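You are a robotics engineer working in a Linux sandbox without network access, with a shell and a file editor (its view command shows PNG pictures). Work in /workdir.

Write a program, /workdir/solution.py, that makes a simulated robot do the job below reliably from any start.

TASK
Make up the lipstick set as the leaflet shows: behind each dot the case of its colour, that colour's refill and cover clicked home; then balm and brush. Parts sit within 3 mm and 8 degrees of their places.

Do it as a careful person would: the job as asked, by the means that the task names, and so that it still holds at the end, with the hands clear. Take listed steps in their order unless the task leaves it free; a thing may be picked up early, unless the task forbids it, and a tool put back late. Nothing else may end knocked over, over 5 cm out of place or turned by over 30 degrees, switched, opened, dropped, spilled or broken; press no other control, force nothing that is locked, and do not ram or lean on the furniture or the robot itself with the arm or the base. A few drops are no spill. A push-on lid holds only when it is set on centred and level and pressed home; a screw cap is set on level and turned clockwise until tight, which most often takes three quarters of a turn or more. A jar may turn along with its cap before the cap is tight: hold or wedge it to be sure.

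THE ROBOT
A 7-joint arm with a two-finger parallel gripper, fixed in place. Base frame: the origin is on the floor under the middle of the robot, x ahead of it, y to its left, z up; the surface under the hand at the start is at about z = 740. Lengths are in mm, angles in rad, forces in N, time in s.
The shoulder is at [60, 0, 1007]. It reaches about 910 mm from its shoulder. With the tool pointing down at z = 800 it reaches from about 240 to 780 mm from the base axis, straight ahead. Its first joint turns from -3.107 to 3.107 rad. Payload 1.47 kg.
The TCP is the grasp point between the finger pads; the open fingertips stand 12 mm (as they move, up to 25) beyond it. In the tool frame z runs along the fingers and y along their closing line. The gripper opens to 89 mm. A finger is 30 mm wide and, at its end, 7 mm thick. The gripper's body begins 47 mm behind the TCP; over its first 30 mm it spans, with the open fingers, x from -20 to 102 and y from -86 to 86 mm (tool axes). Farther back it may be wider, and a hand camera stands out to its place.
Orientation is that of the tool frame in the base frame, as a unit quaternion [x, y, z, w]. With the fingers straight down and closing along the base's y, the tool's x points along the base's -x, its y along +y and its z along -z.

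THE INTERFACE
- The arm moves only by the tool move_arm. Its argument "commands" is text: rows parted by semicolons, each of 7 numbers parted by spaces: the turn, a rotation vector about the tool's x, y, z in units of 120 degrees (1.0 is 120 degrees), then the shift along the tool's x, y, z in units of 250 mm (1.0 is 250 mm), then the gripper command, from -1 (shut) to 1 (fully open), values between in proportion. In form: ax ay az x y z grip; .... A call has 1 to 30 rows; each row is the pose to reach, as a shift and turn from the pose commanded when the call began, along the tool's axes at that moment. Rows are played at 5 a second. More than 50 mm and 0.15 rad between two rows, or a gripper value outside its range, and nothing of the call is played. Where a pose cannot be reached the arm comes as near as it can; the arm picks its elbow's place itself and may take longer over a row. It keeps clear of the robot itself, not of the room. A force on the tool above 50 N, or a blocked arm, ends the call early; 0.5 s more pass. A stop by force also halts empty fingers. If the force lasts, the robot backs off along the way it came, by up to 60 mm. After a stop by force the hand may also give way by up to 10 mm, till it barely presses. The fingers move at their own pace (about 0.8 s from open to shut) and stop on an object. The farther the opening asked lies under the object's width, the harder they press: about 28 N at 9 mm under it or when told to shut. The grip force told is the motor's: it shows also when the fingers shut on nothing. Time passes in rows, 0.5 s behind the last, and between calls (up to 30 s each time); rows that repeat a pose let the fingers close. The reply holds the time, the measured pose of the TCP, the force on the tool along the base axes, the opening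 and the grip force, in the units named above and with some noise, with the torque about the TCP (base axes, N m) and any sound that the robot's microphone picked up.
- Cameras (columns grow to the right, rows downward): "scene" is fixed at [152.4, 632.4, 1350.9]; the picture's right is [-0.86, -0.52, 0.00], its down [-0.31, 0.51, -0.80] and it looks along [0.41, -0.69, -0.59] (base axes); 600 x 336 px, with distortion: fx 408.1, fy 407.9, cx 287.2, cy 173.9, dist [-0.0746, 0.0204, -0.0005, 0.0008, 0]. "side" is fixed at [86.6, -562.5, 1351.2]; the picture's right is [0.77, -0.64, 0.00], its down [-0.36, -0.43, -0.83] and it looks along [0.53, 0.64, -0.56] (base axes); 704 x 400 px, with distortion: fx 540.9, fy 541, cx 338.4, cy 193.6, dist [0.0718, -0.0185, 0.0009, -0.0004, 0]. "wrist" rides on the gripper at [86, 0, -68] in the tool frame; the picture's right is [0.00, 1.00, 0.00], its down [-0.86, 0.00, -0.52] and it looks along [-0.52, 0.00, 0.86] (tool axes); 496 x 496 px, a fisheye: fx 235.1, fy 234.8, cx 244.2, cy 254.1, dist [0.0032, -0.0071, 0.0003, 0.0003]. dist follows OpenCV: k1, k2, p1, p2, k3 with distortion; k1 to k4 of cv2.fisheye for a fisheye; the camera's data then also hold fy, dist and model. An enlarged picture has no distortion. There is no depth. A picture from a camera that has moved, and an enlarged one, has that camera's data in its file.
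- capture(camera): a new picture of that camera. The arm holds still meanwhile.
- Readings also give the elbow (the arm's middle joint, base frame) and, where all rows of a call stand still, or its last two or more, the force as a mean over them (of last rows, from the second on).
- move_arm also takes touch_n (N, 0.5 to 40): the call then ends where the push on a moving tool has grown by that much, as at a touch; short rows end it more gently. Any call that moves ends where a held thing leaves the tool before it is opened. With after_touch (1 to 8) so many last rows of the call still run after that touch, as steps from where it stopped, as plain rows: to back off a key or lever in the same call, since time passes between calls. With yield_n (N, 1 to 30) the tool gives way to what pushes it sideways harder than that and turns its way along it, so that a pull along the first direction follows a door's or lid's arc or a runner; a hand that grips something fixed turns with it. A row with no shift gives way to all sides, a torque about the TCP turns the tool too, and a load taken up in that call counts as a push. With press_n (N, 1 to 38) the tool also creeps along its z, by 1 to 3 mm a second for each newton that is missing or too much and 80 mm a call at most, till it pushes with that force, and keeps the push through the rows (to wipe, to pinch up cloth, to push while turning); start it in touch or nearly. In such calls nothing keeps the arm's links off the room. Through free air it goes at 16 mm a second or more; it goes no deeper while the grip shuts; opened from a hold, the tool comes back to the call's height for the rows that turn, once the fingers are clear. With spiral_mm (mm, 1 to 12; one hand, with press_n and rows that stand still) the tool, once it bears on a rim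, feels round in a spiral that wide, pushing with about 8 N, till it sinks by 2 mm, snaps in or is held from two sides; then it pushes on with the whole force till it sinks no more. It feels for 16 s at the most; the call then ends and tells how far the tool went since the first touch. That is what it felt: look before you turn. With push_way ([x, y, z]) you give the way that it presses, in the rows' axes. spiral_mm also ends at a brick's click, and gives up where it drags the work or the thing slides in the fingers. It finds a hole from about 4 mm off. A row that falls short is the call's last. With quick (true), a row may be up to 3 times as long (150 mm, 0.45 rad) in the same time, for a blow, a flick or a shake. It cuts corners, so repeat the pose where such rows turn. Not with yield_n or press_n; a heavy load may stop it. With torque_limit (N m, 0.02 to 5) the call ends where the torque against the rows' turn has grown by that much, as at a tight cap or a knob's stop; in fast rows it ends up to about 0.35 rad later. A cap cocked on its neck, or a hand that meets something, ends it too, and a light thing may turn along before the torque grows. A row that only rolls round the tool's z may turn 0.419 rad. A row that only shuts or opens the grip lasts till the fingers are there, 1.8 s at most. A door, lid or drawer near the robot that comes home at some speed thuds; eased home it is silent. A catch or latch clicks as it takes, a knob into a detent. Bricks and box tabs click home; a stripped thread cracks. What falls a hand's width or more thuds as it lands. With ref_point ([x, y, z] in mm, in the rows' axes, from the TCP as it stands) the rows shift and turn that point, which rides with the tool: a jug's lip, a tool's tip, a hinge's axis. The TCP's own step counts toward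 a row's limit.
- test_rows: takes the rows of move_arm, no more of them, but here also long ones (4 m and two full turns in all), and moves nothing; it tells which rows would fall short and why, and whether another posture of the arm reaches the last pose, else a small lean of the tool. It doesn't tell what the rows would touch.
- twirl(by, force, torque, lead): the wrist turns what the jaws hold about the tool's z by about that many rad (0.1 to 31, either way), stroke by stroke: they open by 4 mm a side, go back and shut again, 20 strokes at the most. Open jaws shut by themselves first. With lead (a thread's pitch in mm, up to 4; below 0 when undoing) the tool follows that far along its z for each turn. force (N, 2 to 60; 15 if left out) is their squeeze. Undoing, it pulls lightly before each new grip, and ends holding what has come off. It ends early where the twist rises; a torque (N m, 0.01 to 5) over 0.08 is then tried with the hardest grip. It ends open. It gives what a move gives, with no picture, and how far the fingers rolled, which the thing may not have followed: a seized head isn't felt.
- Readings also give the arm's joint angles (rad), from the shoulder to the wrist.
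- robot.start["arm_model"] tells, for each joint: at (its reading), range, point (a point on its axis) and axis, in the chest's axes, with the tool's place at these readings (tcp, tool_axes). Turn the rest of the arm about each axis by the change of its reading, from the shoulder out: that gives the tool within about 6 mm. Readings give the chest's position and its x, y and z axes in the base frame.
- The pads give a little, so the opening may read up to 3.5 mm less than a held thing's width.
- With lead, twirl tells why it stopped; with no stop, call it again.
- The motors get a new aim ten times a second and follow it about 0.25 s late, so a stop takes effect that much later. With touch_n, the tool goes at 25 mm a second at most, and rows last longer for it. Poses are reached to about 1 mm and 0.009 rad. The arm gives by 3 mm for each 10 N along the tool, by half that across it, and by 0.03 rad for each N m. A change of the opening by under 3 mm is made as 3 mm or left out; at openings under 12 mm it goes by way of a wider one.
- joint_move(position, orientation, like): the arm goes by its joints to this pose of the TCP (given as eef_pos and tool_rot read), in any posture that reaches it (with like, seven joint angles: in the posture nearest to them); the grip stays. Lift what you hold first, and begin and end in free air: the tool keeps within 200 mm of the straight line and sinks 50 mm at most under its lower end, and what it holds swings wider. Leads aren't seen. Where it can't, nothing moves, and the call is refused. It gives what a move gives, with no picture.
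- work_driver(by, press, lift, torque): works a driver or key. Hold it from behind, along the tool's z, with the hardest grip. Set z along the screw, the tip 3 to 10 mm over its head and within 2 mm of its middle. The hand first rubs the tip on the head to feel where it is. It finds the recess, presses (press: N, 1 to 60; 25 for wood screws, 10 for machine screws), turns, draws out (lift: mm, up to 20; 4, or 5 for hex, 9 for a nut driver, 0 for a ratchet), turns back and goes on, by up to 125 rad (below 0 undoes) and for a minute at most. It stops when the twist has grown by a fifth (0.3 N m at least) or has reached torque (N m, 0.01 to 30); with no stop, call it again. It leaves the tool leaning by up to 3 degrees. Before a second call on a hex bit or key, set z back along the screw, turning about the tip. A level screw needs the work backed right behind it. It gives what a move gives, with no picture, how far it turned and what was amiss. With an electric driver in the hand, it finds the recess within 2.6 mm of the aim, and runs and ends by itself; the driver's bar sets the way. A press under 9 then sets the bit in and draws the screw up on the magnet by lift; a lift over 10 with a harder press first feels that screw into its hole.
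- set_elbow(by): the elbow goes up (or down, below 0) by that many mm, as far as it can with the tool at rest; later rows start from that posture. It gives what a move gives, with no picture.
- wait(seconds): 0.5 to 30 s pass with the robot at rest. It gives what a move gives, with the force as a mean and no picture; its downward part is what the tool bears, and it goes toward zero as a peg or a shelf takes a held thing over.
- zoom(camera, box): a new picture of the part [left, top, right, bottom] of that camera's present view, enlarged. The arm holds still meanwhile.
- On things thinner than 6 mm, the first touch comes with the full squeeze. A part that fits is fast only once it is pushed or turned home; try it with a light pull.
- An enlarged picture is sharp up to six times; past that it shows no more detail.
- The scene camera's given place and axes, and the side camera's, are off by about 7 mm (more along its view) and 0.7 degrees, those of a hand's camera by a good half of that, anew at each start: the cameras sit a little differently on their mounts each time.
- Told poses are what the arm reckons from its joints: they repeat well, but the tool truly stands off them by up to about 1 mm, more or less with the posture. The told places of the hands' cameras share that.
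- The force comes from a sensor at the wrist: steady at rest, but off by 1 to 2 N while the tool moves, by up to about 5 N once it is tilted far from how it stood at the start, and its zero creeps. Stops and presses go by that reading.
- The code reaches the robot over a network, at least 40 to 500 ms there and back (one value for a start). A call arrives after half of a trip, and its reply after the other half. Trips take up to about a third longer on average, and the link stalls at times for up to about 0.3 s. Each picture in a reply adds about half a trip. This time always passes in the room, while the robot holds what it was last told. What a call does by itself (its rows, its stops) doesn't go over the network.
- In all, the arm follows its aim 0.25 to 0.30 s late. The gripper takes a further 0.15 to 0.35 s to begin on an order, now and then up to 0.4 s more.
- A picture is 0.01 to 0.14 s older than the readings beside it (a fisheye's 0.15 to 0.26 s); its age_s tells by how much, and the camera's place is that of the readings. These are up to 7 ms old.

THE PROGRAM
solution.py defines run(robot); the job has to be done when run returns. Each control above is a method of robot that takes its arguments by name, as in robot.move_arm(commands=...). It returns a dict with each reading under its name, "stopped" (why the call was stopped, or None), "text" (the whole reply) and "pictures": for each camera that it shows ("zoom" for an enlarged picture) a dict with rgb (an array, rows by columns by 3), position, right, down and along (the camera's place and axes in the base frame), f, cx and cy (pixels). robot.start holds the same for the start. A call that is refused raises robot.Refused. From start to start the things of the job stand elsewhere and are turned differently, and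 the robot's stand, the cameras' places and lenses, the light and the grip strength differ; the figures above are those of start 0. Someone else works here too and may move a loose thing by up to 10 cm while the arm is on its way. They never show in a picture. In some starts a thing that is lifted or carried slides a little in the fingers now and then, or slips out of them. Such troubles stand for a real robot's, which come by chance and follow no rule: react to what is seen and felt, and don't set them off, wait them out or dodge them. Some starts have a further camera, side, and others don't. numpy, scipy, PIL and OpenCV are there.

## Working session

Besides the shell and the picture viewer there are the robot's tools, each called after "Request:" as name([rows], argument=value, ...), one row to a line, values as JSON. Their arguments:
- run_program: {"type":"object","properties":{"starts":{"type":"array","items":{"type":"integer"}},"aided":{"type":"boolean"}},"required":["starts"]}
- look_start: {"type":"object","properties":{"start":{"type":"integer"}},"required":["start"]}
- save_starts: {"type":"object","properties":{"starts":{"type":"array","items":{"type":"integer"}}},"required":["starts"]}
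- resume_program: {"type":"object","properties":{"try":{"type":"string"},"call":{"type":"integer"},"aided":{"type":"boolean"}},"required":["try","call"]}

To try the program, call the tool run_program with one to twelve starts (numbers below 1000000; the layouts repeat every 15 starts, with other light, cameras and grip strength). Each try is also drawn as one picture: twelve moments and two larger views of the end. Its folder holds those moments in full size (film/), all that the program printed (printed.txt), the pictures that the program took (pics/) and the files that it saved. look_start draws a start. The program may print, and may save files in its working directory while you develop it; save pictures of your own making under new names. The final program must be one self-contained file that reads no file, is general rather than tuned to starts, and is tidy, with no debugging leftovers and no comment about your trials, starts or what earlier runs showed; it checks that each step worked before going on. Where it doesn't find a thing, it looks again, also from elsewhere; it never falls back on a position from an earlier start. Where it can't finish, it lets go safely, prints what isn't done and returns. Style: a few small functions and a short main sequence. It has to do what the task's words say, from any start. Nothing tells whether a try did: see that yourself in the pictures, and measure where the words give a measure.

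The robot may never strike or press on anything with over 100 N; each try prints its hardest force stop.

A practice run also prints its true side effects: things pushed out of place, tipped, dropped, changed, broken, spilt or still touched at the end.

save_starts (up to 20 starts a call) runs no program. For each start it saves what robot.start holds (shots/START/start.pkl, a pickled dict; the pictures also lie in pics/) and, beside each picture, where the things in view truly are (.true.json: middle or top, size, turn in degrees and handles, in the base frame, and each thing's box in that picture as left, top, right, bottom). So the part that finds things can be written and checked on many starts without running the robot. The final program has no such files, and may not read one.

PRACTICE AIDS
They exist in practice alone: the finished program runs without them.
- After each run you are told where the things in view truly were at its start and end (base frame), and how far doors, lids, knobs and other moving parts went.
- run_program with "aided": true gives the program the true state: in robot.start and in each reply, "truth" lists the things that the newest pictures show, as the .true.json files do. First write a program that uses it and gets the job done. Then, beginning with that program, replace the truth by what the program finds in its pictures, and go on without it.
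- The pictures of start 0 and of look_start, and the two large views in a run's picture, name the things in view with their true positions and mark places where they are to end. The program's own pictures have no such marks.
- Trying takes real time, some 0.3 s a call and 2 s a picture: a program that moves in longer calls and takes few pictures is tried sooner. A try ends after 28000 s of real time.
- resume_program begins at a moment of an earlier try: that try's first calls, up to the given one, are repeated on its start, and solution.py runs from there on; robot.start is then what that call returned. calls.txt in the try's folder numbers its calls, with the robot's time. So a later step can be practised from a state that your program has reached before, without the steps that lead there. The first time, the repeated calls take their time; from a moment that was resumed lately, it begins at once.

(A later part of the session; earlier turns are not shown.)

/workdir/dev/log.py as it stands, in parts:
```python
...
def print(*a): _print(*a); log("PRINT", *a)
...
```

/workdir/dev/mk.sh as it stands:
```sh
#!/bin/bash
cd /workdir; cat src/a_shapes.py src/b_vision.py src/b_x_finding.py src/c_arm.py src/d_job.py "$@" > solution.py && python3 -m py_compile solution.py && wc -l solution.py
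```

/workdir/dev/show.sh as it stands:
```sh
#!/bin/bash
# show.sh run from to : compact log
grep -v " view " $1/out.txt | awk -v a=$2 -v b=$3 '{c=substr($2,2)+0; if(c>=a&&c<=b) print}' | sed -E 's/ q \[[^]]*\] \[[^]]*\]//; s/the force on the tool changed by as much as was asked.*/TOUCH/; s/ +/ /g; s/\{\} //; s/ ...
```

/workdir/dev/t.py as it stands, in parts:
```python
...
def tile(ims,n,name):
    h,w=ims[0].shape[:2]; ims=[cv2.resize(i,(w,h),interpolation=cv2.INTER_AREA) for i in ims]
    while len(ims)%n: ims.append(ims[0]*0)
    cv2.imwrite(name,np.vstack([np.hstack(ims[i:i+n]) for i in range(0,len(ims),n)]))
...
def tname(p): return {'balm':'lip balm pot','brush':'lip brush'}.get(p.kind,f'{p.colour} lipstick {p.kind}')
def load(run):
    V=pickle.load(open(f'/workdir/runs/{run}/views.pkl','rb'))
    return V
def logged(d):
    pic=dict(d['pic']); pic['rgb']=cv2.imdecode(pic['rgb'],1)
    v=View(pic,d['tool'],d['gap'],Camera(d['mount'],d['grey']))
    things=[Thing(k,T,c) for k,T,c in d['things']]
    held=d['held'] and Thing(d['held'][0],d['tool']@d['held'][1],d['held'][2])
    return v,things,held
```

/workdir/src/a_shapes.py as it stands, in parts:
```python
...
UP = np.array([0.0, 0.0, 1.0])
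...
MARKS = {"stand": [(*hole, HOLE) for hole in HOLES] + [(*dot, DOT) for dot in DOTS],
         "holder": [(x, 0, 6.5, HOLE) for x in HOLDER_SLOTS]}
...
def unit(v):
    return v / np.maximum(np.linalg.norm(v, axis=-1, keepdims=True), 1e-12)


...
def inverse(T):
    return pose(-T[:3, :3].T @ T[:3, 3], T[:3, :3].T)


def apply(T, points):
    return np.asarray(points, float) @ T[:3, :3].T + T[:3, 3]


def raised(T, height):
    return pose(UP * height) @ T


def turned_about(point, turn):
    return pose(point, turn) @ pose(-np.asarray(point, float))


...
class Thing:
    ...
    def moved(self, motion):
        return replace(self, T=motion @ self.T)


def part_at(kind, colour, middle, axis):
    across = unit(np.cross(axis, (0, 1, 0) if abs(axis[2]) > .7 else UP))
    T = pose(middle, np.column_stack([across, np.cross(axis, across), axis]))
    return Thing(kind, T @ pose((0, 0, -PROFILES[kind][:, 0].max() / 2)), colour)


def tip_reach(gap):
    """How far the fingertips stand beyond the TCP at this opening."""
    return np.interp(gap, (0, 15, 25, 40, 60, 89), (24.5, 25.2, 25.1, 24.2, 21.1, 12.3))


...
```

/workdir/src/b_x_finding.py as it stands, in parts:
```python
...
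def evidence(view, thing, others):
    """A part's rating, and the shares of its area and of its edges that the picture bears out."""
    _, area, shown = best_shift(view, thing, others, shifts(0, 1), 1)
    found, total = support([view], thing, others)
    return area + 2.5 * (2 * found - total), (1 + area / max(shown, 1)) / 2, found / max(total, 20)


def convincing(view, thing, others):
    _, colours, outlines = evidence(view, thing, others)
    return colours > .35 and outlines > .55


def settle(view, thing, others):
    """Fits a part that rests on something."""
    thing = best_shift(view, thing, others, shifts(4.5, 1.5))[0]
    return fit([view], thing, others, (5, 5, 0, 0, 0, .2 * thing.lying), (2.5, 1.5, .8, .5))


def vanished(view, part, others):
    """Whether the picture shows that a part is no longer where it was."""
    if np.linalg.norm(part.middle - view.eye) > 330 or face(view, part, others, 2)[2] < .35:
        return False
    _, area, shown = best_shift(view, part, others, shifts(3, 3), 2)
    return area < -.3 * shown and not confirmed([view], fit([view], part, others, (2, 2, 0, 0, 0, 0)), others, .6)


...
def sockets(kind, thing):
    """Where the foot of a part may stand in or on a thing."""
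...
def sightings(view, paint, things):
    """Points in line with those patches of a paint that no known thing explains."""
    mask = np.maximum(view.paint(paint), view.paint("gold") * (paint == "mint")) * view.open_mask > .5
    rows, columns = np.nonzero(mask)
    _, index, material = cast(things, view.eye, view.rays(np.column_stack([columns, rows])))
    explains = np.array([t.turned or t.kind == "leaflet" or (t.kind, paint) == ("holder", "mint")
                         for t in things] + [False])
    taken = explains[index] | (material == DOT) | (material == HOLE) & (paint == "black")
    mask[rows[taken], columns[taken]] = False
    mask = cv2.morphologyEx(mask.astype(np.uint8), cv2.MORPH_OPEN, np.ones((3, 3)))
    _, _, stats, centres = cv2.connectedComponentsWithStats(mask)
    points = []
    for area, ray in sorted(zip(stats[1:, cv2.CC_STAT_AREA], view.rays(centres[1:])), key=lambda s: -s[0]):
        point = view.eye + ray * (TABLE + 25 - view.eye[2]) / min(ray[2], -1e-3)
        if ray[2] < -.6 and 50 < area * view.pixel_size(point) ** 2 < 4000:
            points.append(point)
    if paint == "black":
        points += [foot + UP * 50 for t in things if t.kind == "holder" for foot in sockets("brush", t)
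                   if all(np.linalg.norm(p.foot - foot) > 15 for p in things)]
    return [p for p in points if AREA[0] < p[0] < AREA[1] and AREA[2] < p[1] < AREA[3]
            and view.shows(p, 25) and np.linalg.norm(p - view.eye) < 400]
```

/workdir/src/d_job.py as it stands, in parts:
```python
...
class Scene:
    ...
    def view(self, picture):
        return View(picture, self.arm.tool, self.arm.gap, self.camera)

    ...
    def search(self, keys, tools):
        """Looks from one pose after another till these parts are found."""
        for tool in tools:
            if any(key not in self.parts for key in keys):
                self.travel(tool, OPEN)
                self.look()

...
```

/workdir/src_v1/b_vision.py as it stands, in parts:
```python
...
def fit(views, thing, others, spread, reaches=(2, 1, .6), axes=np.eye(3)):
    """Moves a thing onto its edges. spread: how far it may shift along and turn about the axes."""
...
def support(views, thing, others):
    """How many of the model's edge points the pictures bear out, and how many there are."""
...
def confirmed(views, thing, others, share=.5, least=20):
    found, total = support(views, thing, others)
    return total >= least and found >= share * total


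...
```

```bash
cd /workdir; cat > /tmp/a.py <<'E'
exec(open('/workdir/dev/t.py').read())
ims=[]
for run,c in (('012_start8',424),('012_start8',429),('012_start14',427),('012_start11',318),('012_start5',293),('012_start6',444)):
    V=load(run); d=min((d for d in V if d['args']),key=lambda d:abs(d['calls']-c)); v,things,held=logged(d); print(run,d['calls'])
    ims.append(v.picture['rgb'][:,:,::-1].copy())
tile(ims,3,'/workdir/v/a.png')
E
python3 /tmp/a.py
```

```text
012_start8 424
012_start8 429
012_start14 427
012_start11 318
012_start5 294
012_start6 444
```

View /workdir/v/a.png

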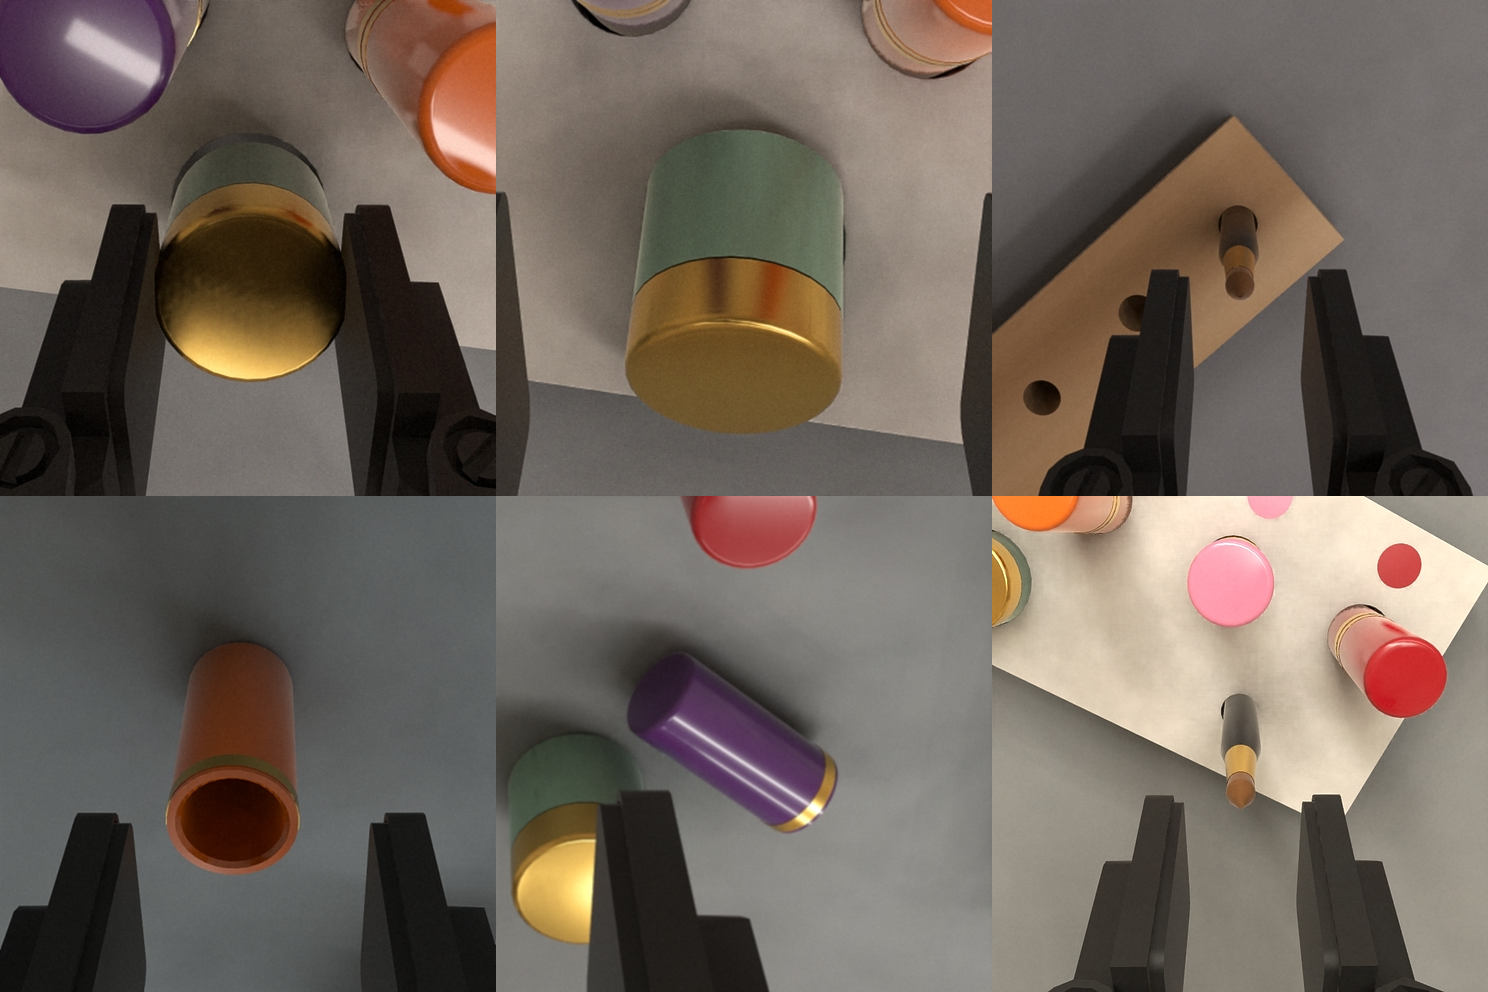

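```bash
cd /workdir; cat > /tmp/a.py <<'E'
exec(open('/workdir/dev/t.py').read())
ims=[]
V=load('012_start11')
for c in (20,298,307,318):
    d=min((d for d in V if d['args']),key=lambda d:abs(d['calls']-c)); v,things,held=logged(d)
    ims.append(v.picture['rgb'][:,:,::-1].copy())
    p=held or next((t for t in things if t.key==('cover','orange')),None) or part_at('cover','orange',np.array([579.23,135.11,750.5]),unit(np.array([-.34,.94,0])))
    o=[t for t in things if t.key!=p.key]
    for q in (p,part_at(*p.key,p.middle,-p.axis)):
        q=settle(v,q,o); print(c,q.middle,q.axis,np.array(evidence(v,q,o)),support([v],q,o))
tile(ims,4,'/workdir/v/a.png')
E
python3 /tmp/a.py; dev/show.sh runs/012_start14 304 322 130
```

```text
20 [579.25 135.08 750.5 ] [-0.34  0.94  0.  ] [911.02   0.81   0.85] (np.float32(163.14609), 193)
20 [579.66 133.95 750.5 ] [ 0.34 -0.94  0.  ] [1107.72    0.86    0.86] (np.float32(203.89835), 236)
298 [580.23 135.34 750.5 ] [-0.34  0.94  0.  ] [830.87   0.84   0.79] (np.float32(154.53954), 195)
298 [580.87 133.59 750.5 ] [ 0.34 -0.94  0.  ] [1053.91    0.88    0.89] (np.float32(202.15329), 228)
307 [599.03 160.55 825.2 ] [-0.  0.  1.] [595.99   0.84   0.86] (np.float32(110.63577), 128)
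307 [599.01 160.61 825.2 ] [ 0. -0. -1.] [730.95   0.83   0.88] (np.float32(167.90099), 191)
318 [597.97 162.14 762.51] [0. 0. 1.] [597.     0.71   0.76] (np.float32(149.0), 197)
318 [598.2  162.18 762.51] [ 0.  0. -1.] [843.65   0.75   0.87] (np.float32(200.0), 230)
 454.2 c304 grip orange cover foot [-11.96 -0.42 58.45] -> [-11.49 -0.51 58.46] turn [0. 0. 0.] [414.4 0.85 0.4 ] err [ -0.68 -0.2
 454.2 c304 mouth [394.87 41.55 812. ] stand [417.61 58.55 740. ] foot [394.31 41.76 836.67]
 456.7 c305 mv 7 {touch_n: 4.0} [389.3 37.9 873.8] [30. 17.4 -0.1] F [-0.8 -0.4 2.3] g 20.4 27.7 
 457.9 c306 mv 14 {touch_n: 3.5} [389.7 38. 874. ] [30. 17.5 -0.2] F [-0.7 -0.3 1.9] g 20.4 27.6 stopped in row 3: TOUCH
 459.0 c307 mv 2 [389.2 38.1 880.5] [30. 17.5 -0.2] F [-0.5 -0.4 0.7] g 20.4 27.9 
 459.0 c308 grip orange cover foot [-12.33 -0.51 61.12] -> [-12.71 -0.33 61.1 ] turn [-0. -0.1 -0. ] [549.03 0.84 0.62] err [ -0.5
 459.0 c308 mouth [394.62 41.34 812. ] stand [417.33 58.38 740. ] foot [394.49 41.34 818.4 ]
 460.8 c309 mv 3 {touch_n: 4.0} [389.5 38.1 876.5] [30. 17.4 -0.1] F [-0.8 -0.5 1. ] g 20.4 28.1 
 462.2 c310 mv 14 {touch_n: 3.5} [390.1 38.2 874.3] [30. 17.4 -0.1] F [-0.8 -0.4 1.4] g 20.4 28.0 stopped in row 4: TOUCH
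 468.8 c311 mv 5 {press_n: 7.0, spiral_mm: 3.0} [387.5 37.2 856.6] [30.1 17.2 -0.2] F [-0.9 -0.4 1.7] g 20.4 27.5 stopped in row 5
 469.8 c312 mv 2 [386.8 36.8 856.3] [30. 17.3 -0.2] F [-1.9 -0.8 6.2] g 20.4 27.8 
 470.9 c313 mv 2 [387.3 37. 856.1] [30. 17.4 -0.3] F [-3.5 -1.3 10.7] g 20.4 27.9 
 472.0 c314 mv 2 [386.8 36.5 855.9] [30.1 17.5 -0.4] F [-4.1 -1.4 14.6] g 20.4 27.5 
 473.1 c315 mv 2 [386.6 36.7 855.8] [30.1 17.6 -0.5] F [-4.4 -1.6 18. ] g 20.4 27.7 
 474.2 c316 mv 2 [386.5 36.8 855.7] [30.1 17.8 -0.6] F [-5.8 -2.5 24.1] g 20.4 27.6 
 475.3 c317 mv 2 [385.8 36.3 856.1] [29.9 17.8 -0.6] F [-1.3 -0.7 2.5] g 20.4 26.9 
 475.3 c317 pressed 22.4 
 477.0 c318 mv 3 [386.4 37.3 855.9] [30. 17.7 -0.6] F [-0.7 -0.4 0.9] g 31.6 0.0 
 478.1 c319 mv 2 [387. 36.5 881.8] [30.1 17.8 -0.6] F [-0.6 -0.3 0.8] g 31.6 0.0 
 478.1 c320 seen orange cover [394.84 41.26 814.56] [0. 0. 1.] True [699.83 0.71 0.98] err [-0.16 -0.74 -1.44] tilt 0
 478.1 c320 == PLAN orange cover [394.29 41.35 814.51] [30. -0. 0.] -> seat cost 0.0
 480.6 c321 mv 6 [394.4 41.4 878.4] [30. 0.3 0.1] F [-0.7 -0.1 0.6] g 31.6 0.0 
```

View /workdir/v/a.png

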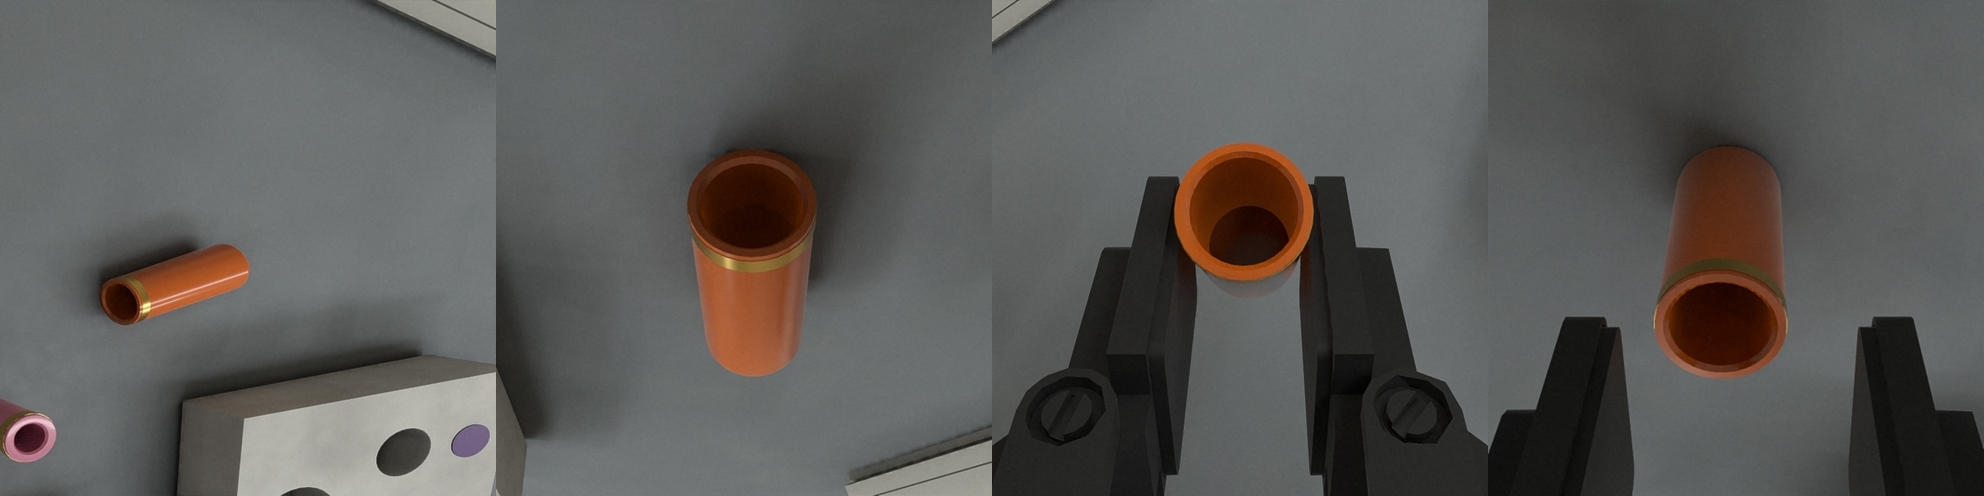

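```bash
cd /workdir; cat > dev/grips.py <<'E'
import re,sys,glob,numpy as np
ev=[]
for f in sorted(sum((glob.glob(f'/workdir/runs/{a}/out.txt') for a in sys.argv[1:]),[])):
    for l in open(f):
        m=re.search(r'grip (.*?) foot \[(.*?)\] -> \[(.*?)\] turn \[(.*?)\] \[(.*?)\](.*)',l)
        if m:
            a,b,t,e=(np.array(m[i].split(),float) for i in (2,3,4,5)); ev.append(e)
            if np.linalg.norm(a-b)>2.5 or abs(t).max()>2 or e[2]<.55: print(f.split('/')[-2][4:],l.split()[1],m[1],(b-a).round(1),t[1],e,re.sub(' +',' ',m[6]))
print(len(ev),np.percentile(ev,[2,10,50],axis=0).round(2).tolist())
E
python3 dev/grips.py '011_*' '012_*' | cut -c1-140
```

```text
start11 c244 red refill [4.5 0.3 1.5] 7.0 [359.65   0.85   0.99]  err [0.29 0.07 1.42] tilt 1
start11 c307 orange cover [2.4 0.4 1.9] 4.9 [766.33   0.92   1.  ]  err [ 0.02 -1.82 1.75] tilt 180
start11 c336 orange cover [-0.1 -0.   0. ] 0.0 [341.18   0.68   0.54]  err [-0.79 0.14 0.11] tilt 180
start14 c301 orange cover [-11.5  -0.4  15.1] -17.1 [593.23   0.86   0.65]  err [ -5.2 -2.84 -16.67] tilt 0
start14 c304 orange cover [ 0.5 -0.1  0. ] 0.0 [4.144e+02 8.500e-01 4.000e-01]  err [ -0.68 -0.2 -16.82] tilt 17
start5 c400 balm [0.  0.4 4.5] 1.5 [1.51674e+03 9.40000e-01 9.80000e-01]  err [-0.66 0.18 0.04] tilt 0
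start7 c442 red cover [-1.5  0.3 -0. ] -0.1 [6.0031e+02 8.2000e-01 5.3000e-01]  err [-2.15 1.53 -3.57] tilt 0
start7 c444 red cover [ 1.6 -0.2  0. ] 0.1 [3.9187e+02 7.8000e-01 3.0000e-01]  err [-1. 0.02 -3.18] tilt 0
start8 c424 balm [-19.6  -0.1  10.8] -21.1 [8.2681e+02 9.4000e-01 3.5000e-01]  err [ -6.73 -5.84 -16.42] tilt 0
518 [[314.66, 0.61, 0.58], [413.51, 0.66, 0.7], [594.36, 0.78, 0.87]]
```

```bash
cd /workdir; cat > dev/joints.py <<'E'
import re,sys,glob,numpy as np
for f in sorted(sum((glob.glob(f'/workdir/runs/{a}/out.txt') for a in sys.argv[1:]),[])):
    Q=np.array([m[1].split() for l in open(f) for m in [re.search(r' q \[(.*?)\]',l)] if m],float)
    print(f.split('/')[-2][4:],'q1',Q[:,0].min(),Q[:,0].max(),'q2',Q[:,1].min(),Q[:,1].max(),'q3',Q[:,2].min(),Q[:,2].max(),'q5',Q[:,4].min(),Q[:,4].max(),'q7',Q[:,6].min(),Q[:,6].max(),Q[::60,0])
E
python3 dev/joints.py '011_*' '012_*' | cut -c1-170; python3 -c "
import pickle; s=pickle.load(open('/workdir/shots/0/start.pkl','rb')); m=s['arm_model']; print(m.keys() if isinstance(m,dict) else type(m)); print([j['range'] for j in m['joints']])"; grep -n "c444" runs/012_start6/out.txt | cut -c1-140
```

```text
start0 q1 -0.7 1.3 q2 -0.3 1.2 q3 -0.8 0.6 q5 -2.2 1.0 q7 -1.6 2.6 [ 0.   0.1 -0.   0.3 -0.1 -0.5]
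start1 q1 -1.3 1.3 q2 -0.3 1.1 q3 -0.9 0.4 q5 -0.6 1.0 q7 -2.3 2.2 [ 0.   0.4 -0.4  0.1  0.3  0. ]
start2 q1 -0.5 1.6 q2 -0.3 1.1 q3 -0.9 0.4 q5 -0.6 0.5 q7 -1.3 2.2 [ 0.   0.4 -0.2  1.2  0.4  0.2]
start3 q1 -1.0 0.9 q2 -0.4 1.2 q3 -0.5 0.7 q5 -0.9 0.8 q7 -2.2 2.5 [ 0.   0.1 -0.3 -0.   0.1 -0.4]
start10 q1 -0.5 1.2 q2 -0.3 1.1 q3 -0.8 0.5 q5 -1.5 0.3 q7 -1.4 2.2 [-0.   0.1 -0.5 -0.   1.  -0.1]
start11 q1 -0.6 1.2 q2 -0.7 1.0 q3 -1.9 0.4 q5 -0.9 1.1 q7 -2.8 2.1 [ 0.   0.1  0.1  0.2  0.2  0.1 -0.1 -0.4]
start12 q1 -0.5 0.6 q2 -0.3 1.1 q3 -0.4 0.9 q5 -1.0 1.1 q7 -1.5 1.4 [-0.   0.1  0.1 -0.   0.1]
start13 q1 -0.8 2.8 q2 -1.0 1.5 q3 -2.3 0.4 q5 -0.9 1.3 q7 -1.8 1.9 [ 0.   0.1 -0.2  1.9  0.9 -0.3]
start14 q1 -0.8 2.5 q2 -1.0 1.0 q3 -2.5 0.3 q5 -0.8 0.9 q7 -2.3 2.3 [ 0.   0.3 -0.8  0.2  0.1  0.   2.5]
start4 q1 -0.5 0.6 q2 -0.3 0.9 q3 -0.4 0.4 q5 -0.4 0.5 q7 -1.7 1.8 [ 0.   0.1  0.2  0.1 -0.5]
start5 q1 -0.7 1.0 q2 -0.3 1.1 q3 -0.9 0.5 q5 -1.2 0.7 q7 -1.7 2.7 [ 0.   0.2  0.5 -0.   0.1 -0.1]
start6 q1 -1.3 0.6 q2 -0.3 1.3 q3 -0.5 0.5 q5 -0.6 0.6 q7 -2.2 2.2 [ 0.   0.1 -0.1 -0.  -0.   0.5]
start7 q1 -0.5 1.6 q2 -0.4 1.0 q3 -0.6 0.7 q5 -0.9 0.7 q7 -2.4 2.4 [-0.   0.2  0.2  0.   0.6 -0.1]
start8 q1 -3.1 2.1 q2 -1.7 1.8 q3 -2.0 2.6 q5 -0.8 1.5 q7 -2.6 2.7 [-0.   1.8  0.9  1.1  1.   0.3 -1.7 -3.1]
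start9 q1 -1.1 1.2 q2 -0.3 1.0 q3 -0.6 0.3 q5 -1.7 0.8 q7 -2.4 2.1 [ 0.   0.3 -0.1  0.3 -0.1]
dict_keys(['at', 'range', 'point', 'axis', 'slides', 'tcp', 'tool_axes'])
589: 602.5 c444 view 138 zoom [549.9   11.96 802.51]
590: 602.5 c444   seen brush [549.85  11.79 802.47] [0. 0. 1.] False [208.47   0.23   0.94] err [-0.15  0.79  0.47] tilt 0
591: 602.5 c444 forget ('brush', '')
592: 602.5 c444 SETBACK it is not in its seatTraceback (most recent call last):
  File "<string>", line 2, in <module>
    import pickle; s=pickle.load(open('/workdir/shots/0/start.pkl','rb')); m=s['arm_model']; print(m.keys() if isinstance(m,dict) else type(m)); print([j['range'] for j in m['joints']])
                                                                                                                                                                            ~^^^^^^^^^^
KeyError: 'joints'
```

```bash
cd /workdir; python3 - <<'E'
def rep(a,b):
    global s
    assert a in s,a
    s=s.replace(a,b)
p='src/b_x_finding.py'; s=open(p).read()
rep('''    return colours > .35 and outlines > .55
''','''    return outlines > .55 and colours > (.1 if thing.kind == "brush" else .35)  # the brush mirrors what is near
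''')
rep('''def vanished(''','''def fit_held(view, part, others):
    """Fits a held part. Gives its pose, and whether it has slid down or turned between the pads."""
    def rating(option):
        found, total = support([view], option[1], others)
        return 2 * found - total - option[0]
    axes, pivot = view.tool[:3, :3], apply(view.tool, (0, 0, tip_reach(view.gap) - 10))
    firm = 0, fit([view], part, others, (.8, .3, .1, .002, .006, .002), (2, 1, .6), axes)
    if confirmed([view], firm[1], others, .85):
        return firm[1], False
    slides = [(25 + 2 * abs(down) + abs(tilt), raised(turned_about(pivot, axes[:, 1] * np.radians(tilt)), -down))
              for down, tilt in product((-2, 0, 2, 4, 7, 10), (-10, -5, 0, 5, 10))]
    slid = [(doubt, fit([view], part.moved(slide), others, (.8, .3, 1, .002, .04, .002), (2, 1, .6), axes))
            for doubt, slide in slides]
    best = max(firm, *slid, key=rating)
    return best[1], best is not firm


def vanished(''')
rep('''    if paint == "black":
        points += [foot + UP * 50 for t in things if t.kind == "holder" for foot in sockets("brush", t)
                   if all(np.linalg.norm(p.foot - foot) > 15 for p in things)]
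''','''    if paint == "black":
        slots = [apply(t.T, (x, y, 7)) for t in things for x, y, r, _ in MARKS.get(t.kind, ()) if r < 7]
        points += [foot + UP * 50 for foot in slots if all(np.linalg.norm(t.foot - foot) > 15 or not t.turned
                                                           for t in things)]
''')
open(p,'w').write(s)
E
cat > dev/t5.py <<'E'
exec(open('/workdir/dev/t.py').read())
rng=np.random.default_rng(int(sys.argv[1])); res=[]; t0=time.time()
for run in sys.argv[2:]:
    for d in load(run):
        if not(d['args'] and d['held']): continue
        v,things,held=logged(d); tr=d['truth'].get(tname(held))
        if not tr: continue
        p,slid=fit_held(v,held,things); e=p.middle-tr['centre']
        if slid or np.abs(e).max()>2.2: print(run,d['calls'],held.name,'slid' if slid else '',p.foot-held.foot,np.degrees(np.cross(held.axis,p.axis)).round(1),'err',e,tr['tilt'])
        elif rng.random()<.3:
            pivot=apply(v.tool,(0,0,15+rng.uniform(-5,5))); dn,tl=rng.uniform(0,8),rng.uniform(-8,8)
            q,slid=fit_held(v,p.moved(inverse(raised(turned_about(pivot,v.tool[:3,1]*np.radians(tl)),-dn))),things)
            res.append((np.hypot(*(q.foot-p.foot)[:2]),abs((q.foot-p.foot)[2]),np.degrees(np.linalg.norm(np.cross(q.axis,p.axis)))))
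            if res[-1][0]>1.5: print('   synth',run,d['calls'],held.name,round(dn,1),round(tl,1),slid,np.array(res[-1]))
print(len(res),np.percentile(res,[50,80,95],axis=0).round(2).tolist(),time.time()-t0)
E
(python3 dev/t5.py 0 012_start14 012_start7 011_start1 > /tmp/o1 &  python3 dev/t5.py 1 012_start8 012_start11 012_start5 > /tmp/o2; wait); cat /tmp/o1 /tmp/o2 | sed -E 's/ +/ /g' | cut -c1-130
```

```text
012_start14 75 orange case slid [ 0.74 -0.11 1.83] [ 0.1 -0.2 -0. ] err [-0.12 -1.22 1.03] 1
012_start14 77 orange case slid [1.1 0.51 1.69] [ 0.1 -0.2 -0. ] err [-0.21 -1.5 0.21] 1
012_start14 121 red case slid [1.09 0.56 0.96] [ 0.3 -0.5 -0. ] err [-0.59 -1.54 0.57] 1
012_start14 128 red case slid [1.21 0.56 1. ] [ 0.4 -0.6 -0. ] err [-0.57 -1.65 0.61] 1
012_start14 231 pink refill slid [0.38 0.2 0.34] [ 0.8 -0.4 0. ] err [ 0.7 -1.83 -0.06] 0
012_start14 254 red refill slid [0.67 0.32 0.64] [ 0.8 -1.3 -0. ] err [-0.1 -1.1 -0.25] 0
012_start14 275 purple cover slid [ 1.44 -0.05 0.03] [ 0.5 -2. -0. ] err [-0.77 -0.34 -0.08] 0
012_start14 280 purple cover slid [ 0.85 -0.01 0.88] [-0. -0. -0.] err [ 0.08 -1.16 0.99] 0
012_start14 304 orange cover [0.35 0.3 0.13] [ 0. -0. 0.] err [ -0.68 -0.2 -16.82] 17
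012_start14 308 orange cover [-0.23 -0.35 -0.1 ] [-0. 0.1 -0. ] err [ -0.52 -0.62 -20.09] 17
012_start14 345 pink cover slid [ 0.44 -0.2 0.74] [ 0.5 -0.8 -0. ] err [ 0. -1.15 0.15] 0
012_start14 414 balm slid [-0.2 -0.5 -0.47] [-0.8 -1.4 0. ] err [-1.06 0.05 0.23] 0
012_start7 57 purple case slid [ 0.58 -0.52 0.57] [-0.3 -0.6 0. ] err [-0.99 0.2 -0.3 ] 0
012_start7 61 purple case slid [ 0.73 -0.61 0.56] [-0.4 -0.7 0. ] err [-1.09 0.19 0.38] 0
012_start7 341 orange cover slid [0.36 0.43 0.98] [-1.6 -0.8 -0. ] err [ 0.82 -0.12 -0.51] 90
012_start7 377 orange cover slid [ 0.17 -1.19 -0.17] [-1.3 -0.7 -0. ] err [-1.26 0.17 -0.27] 0
012_start7 442 red cover slid [-0.1 -0.72 3.18] [-1.6 -0.9 -0. ] err [-1.6 0.33 -0.41] 0
012_start7 444 red cover slid [ 0.82 -1.84 2.43] [-3.8 -2.2 -0. ] err [-2.02 0.95 -0.79] 0
012_start7 464 balm slid [ 0.31 -0.59 -0.39] [-0. -1.8 -0. ] err [-0.83 -0.97 0.01] 0
012_start7 466 balm slid [ 0.15 -0.02 -0.29] [-0. -1.6 -0. ] err [-0.72 -0.2 -0.29] 0
011_start1 393 balm slid [ 0.17 -0.25 -0.54] [-0. -1.7 -0. ] err [-1.27 -0.09 -0.04] 0
21 [[0.41, 0.48, 0.45], [0.7, 0.72, 0.99], [0.84, 0.99, 1.45]] 39.29844117164612
012_start8 283 purple cover slid [ 0.58 -0.6 0.07] [-0.3 -1. -0. ] err [ 0.3 -0.14 -0.93] 0
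012_start8 363 pink cover slid [ 0.45 -0.8 -0.11] [-0.5 -0.9 -0. ] err [-0.16 -0.56 -1. ] 0
012_start8 390 red cover slid [ 0.76 -0.97 -0.04] [-0.9 -1.5 0. ] err [-0.8 -0.98 -0.74] 0
012_start8 424 balm slid [-0.06 -0.03 -1.98] [ 0.4 -0.7 0. ] err [ 1.27 -1.29 -1.68] 0
 synth 012_start11 244 red refill 3.0 3.6 True [4.14 2.22 6.98]
012_start11 351 orange cover slid [ 0.8 -0.41 1.09] [-0.4 -1.6 0. ] err [-0.63 -0.02 1.28] 180
012_start11 394 orange cover slid [ 0.93 -0.4 1.28] [-0.5 -1.8 0. ] err [-1.35 -0.76 1.07] 180
012_start11 415 orange cover [-1.19 -0.42 0.02] [-0. 0. 0.] err [-2.5 -0.09 -0.67] 180
012_start11 417 orange cover [ 0.05 -0.04 0.01] [ 0. -0.1 -0. ] err [-2.57 -0.04 -0.76] 180
012_start11 425 orange cover [-0.09 -0.09 0.01] [-0. -0.1 -0. ] err [-2.21 -0.95 -0.96] 180
012_start11 433 orange cover [-0.09 -0.09 0.01] [ 0. -0.1 -0. ] err [-2.4 -0.13 -0.96] 180
012_start11 440 orange cover slid [ 1.44 -0.52 1.35] [-0.8 -2.8 0. ] err [-2.25 0.11 0.25] 180
012_start11 484 orange cover slid [ 0.96 -0.42 1.24] [-0.5 -1.9 0. ] err [-0.94 -0.35 0.83] 180
012_start11 519 orange cover slid [ 0.22 -0.31 0.68] [-0. -1.1 -0. ] err [-0.34 0.42 0.79] 1
012_start11 524 orange cover slid [ 0.55 -0.15 0.53] [-0. -1.3 -0. ] err [-0.74 -0.72 0.44] 1
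012_start11 572 red cover slid [ 0.84 -0.39 0.28] [-0. -1.7 0. ] err [-1.19 -0.9 0.48] 0
012_start11 574 red cover slid [ 0.58 -0.18 0.47] [-0. -1.4 0. ] err [-0.15 -0.67 0.68] 0
 synth 012_start11 619 brush 4.2 -5.6 True [2.89 4.26 3.89]
012_start5 377 red cover slid [ 0.03 -0.34 1.48] [-0.4 -1.6 0. ] err [-0.42 -0.98 -0.82] 0
012_start5 379 red cover slid [ 1.09 -0.48 1.03] [-0.7 -2.6 0. ] err [-1.68 -0.4 -0.98] 0
012_start5 400 balm slid [-0.3 -0.37 -4.13] [-1.4 -0.4 -0. ] err [-0.61 -0.09 0.37] 0
32 [[0.55, 0.62, 0.53], [0.69, 1.02, 1.06], [2.02, 2.02, 2.85]] 69.28684067726135
```

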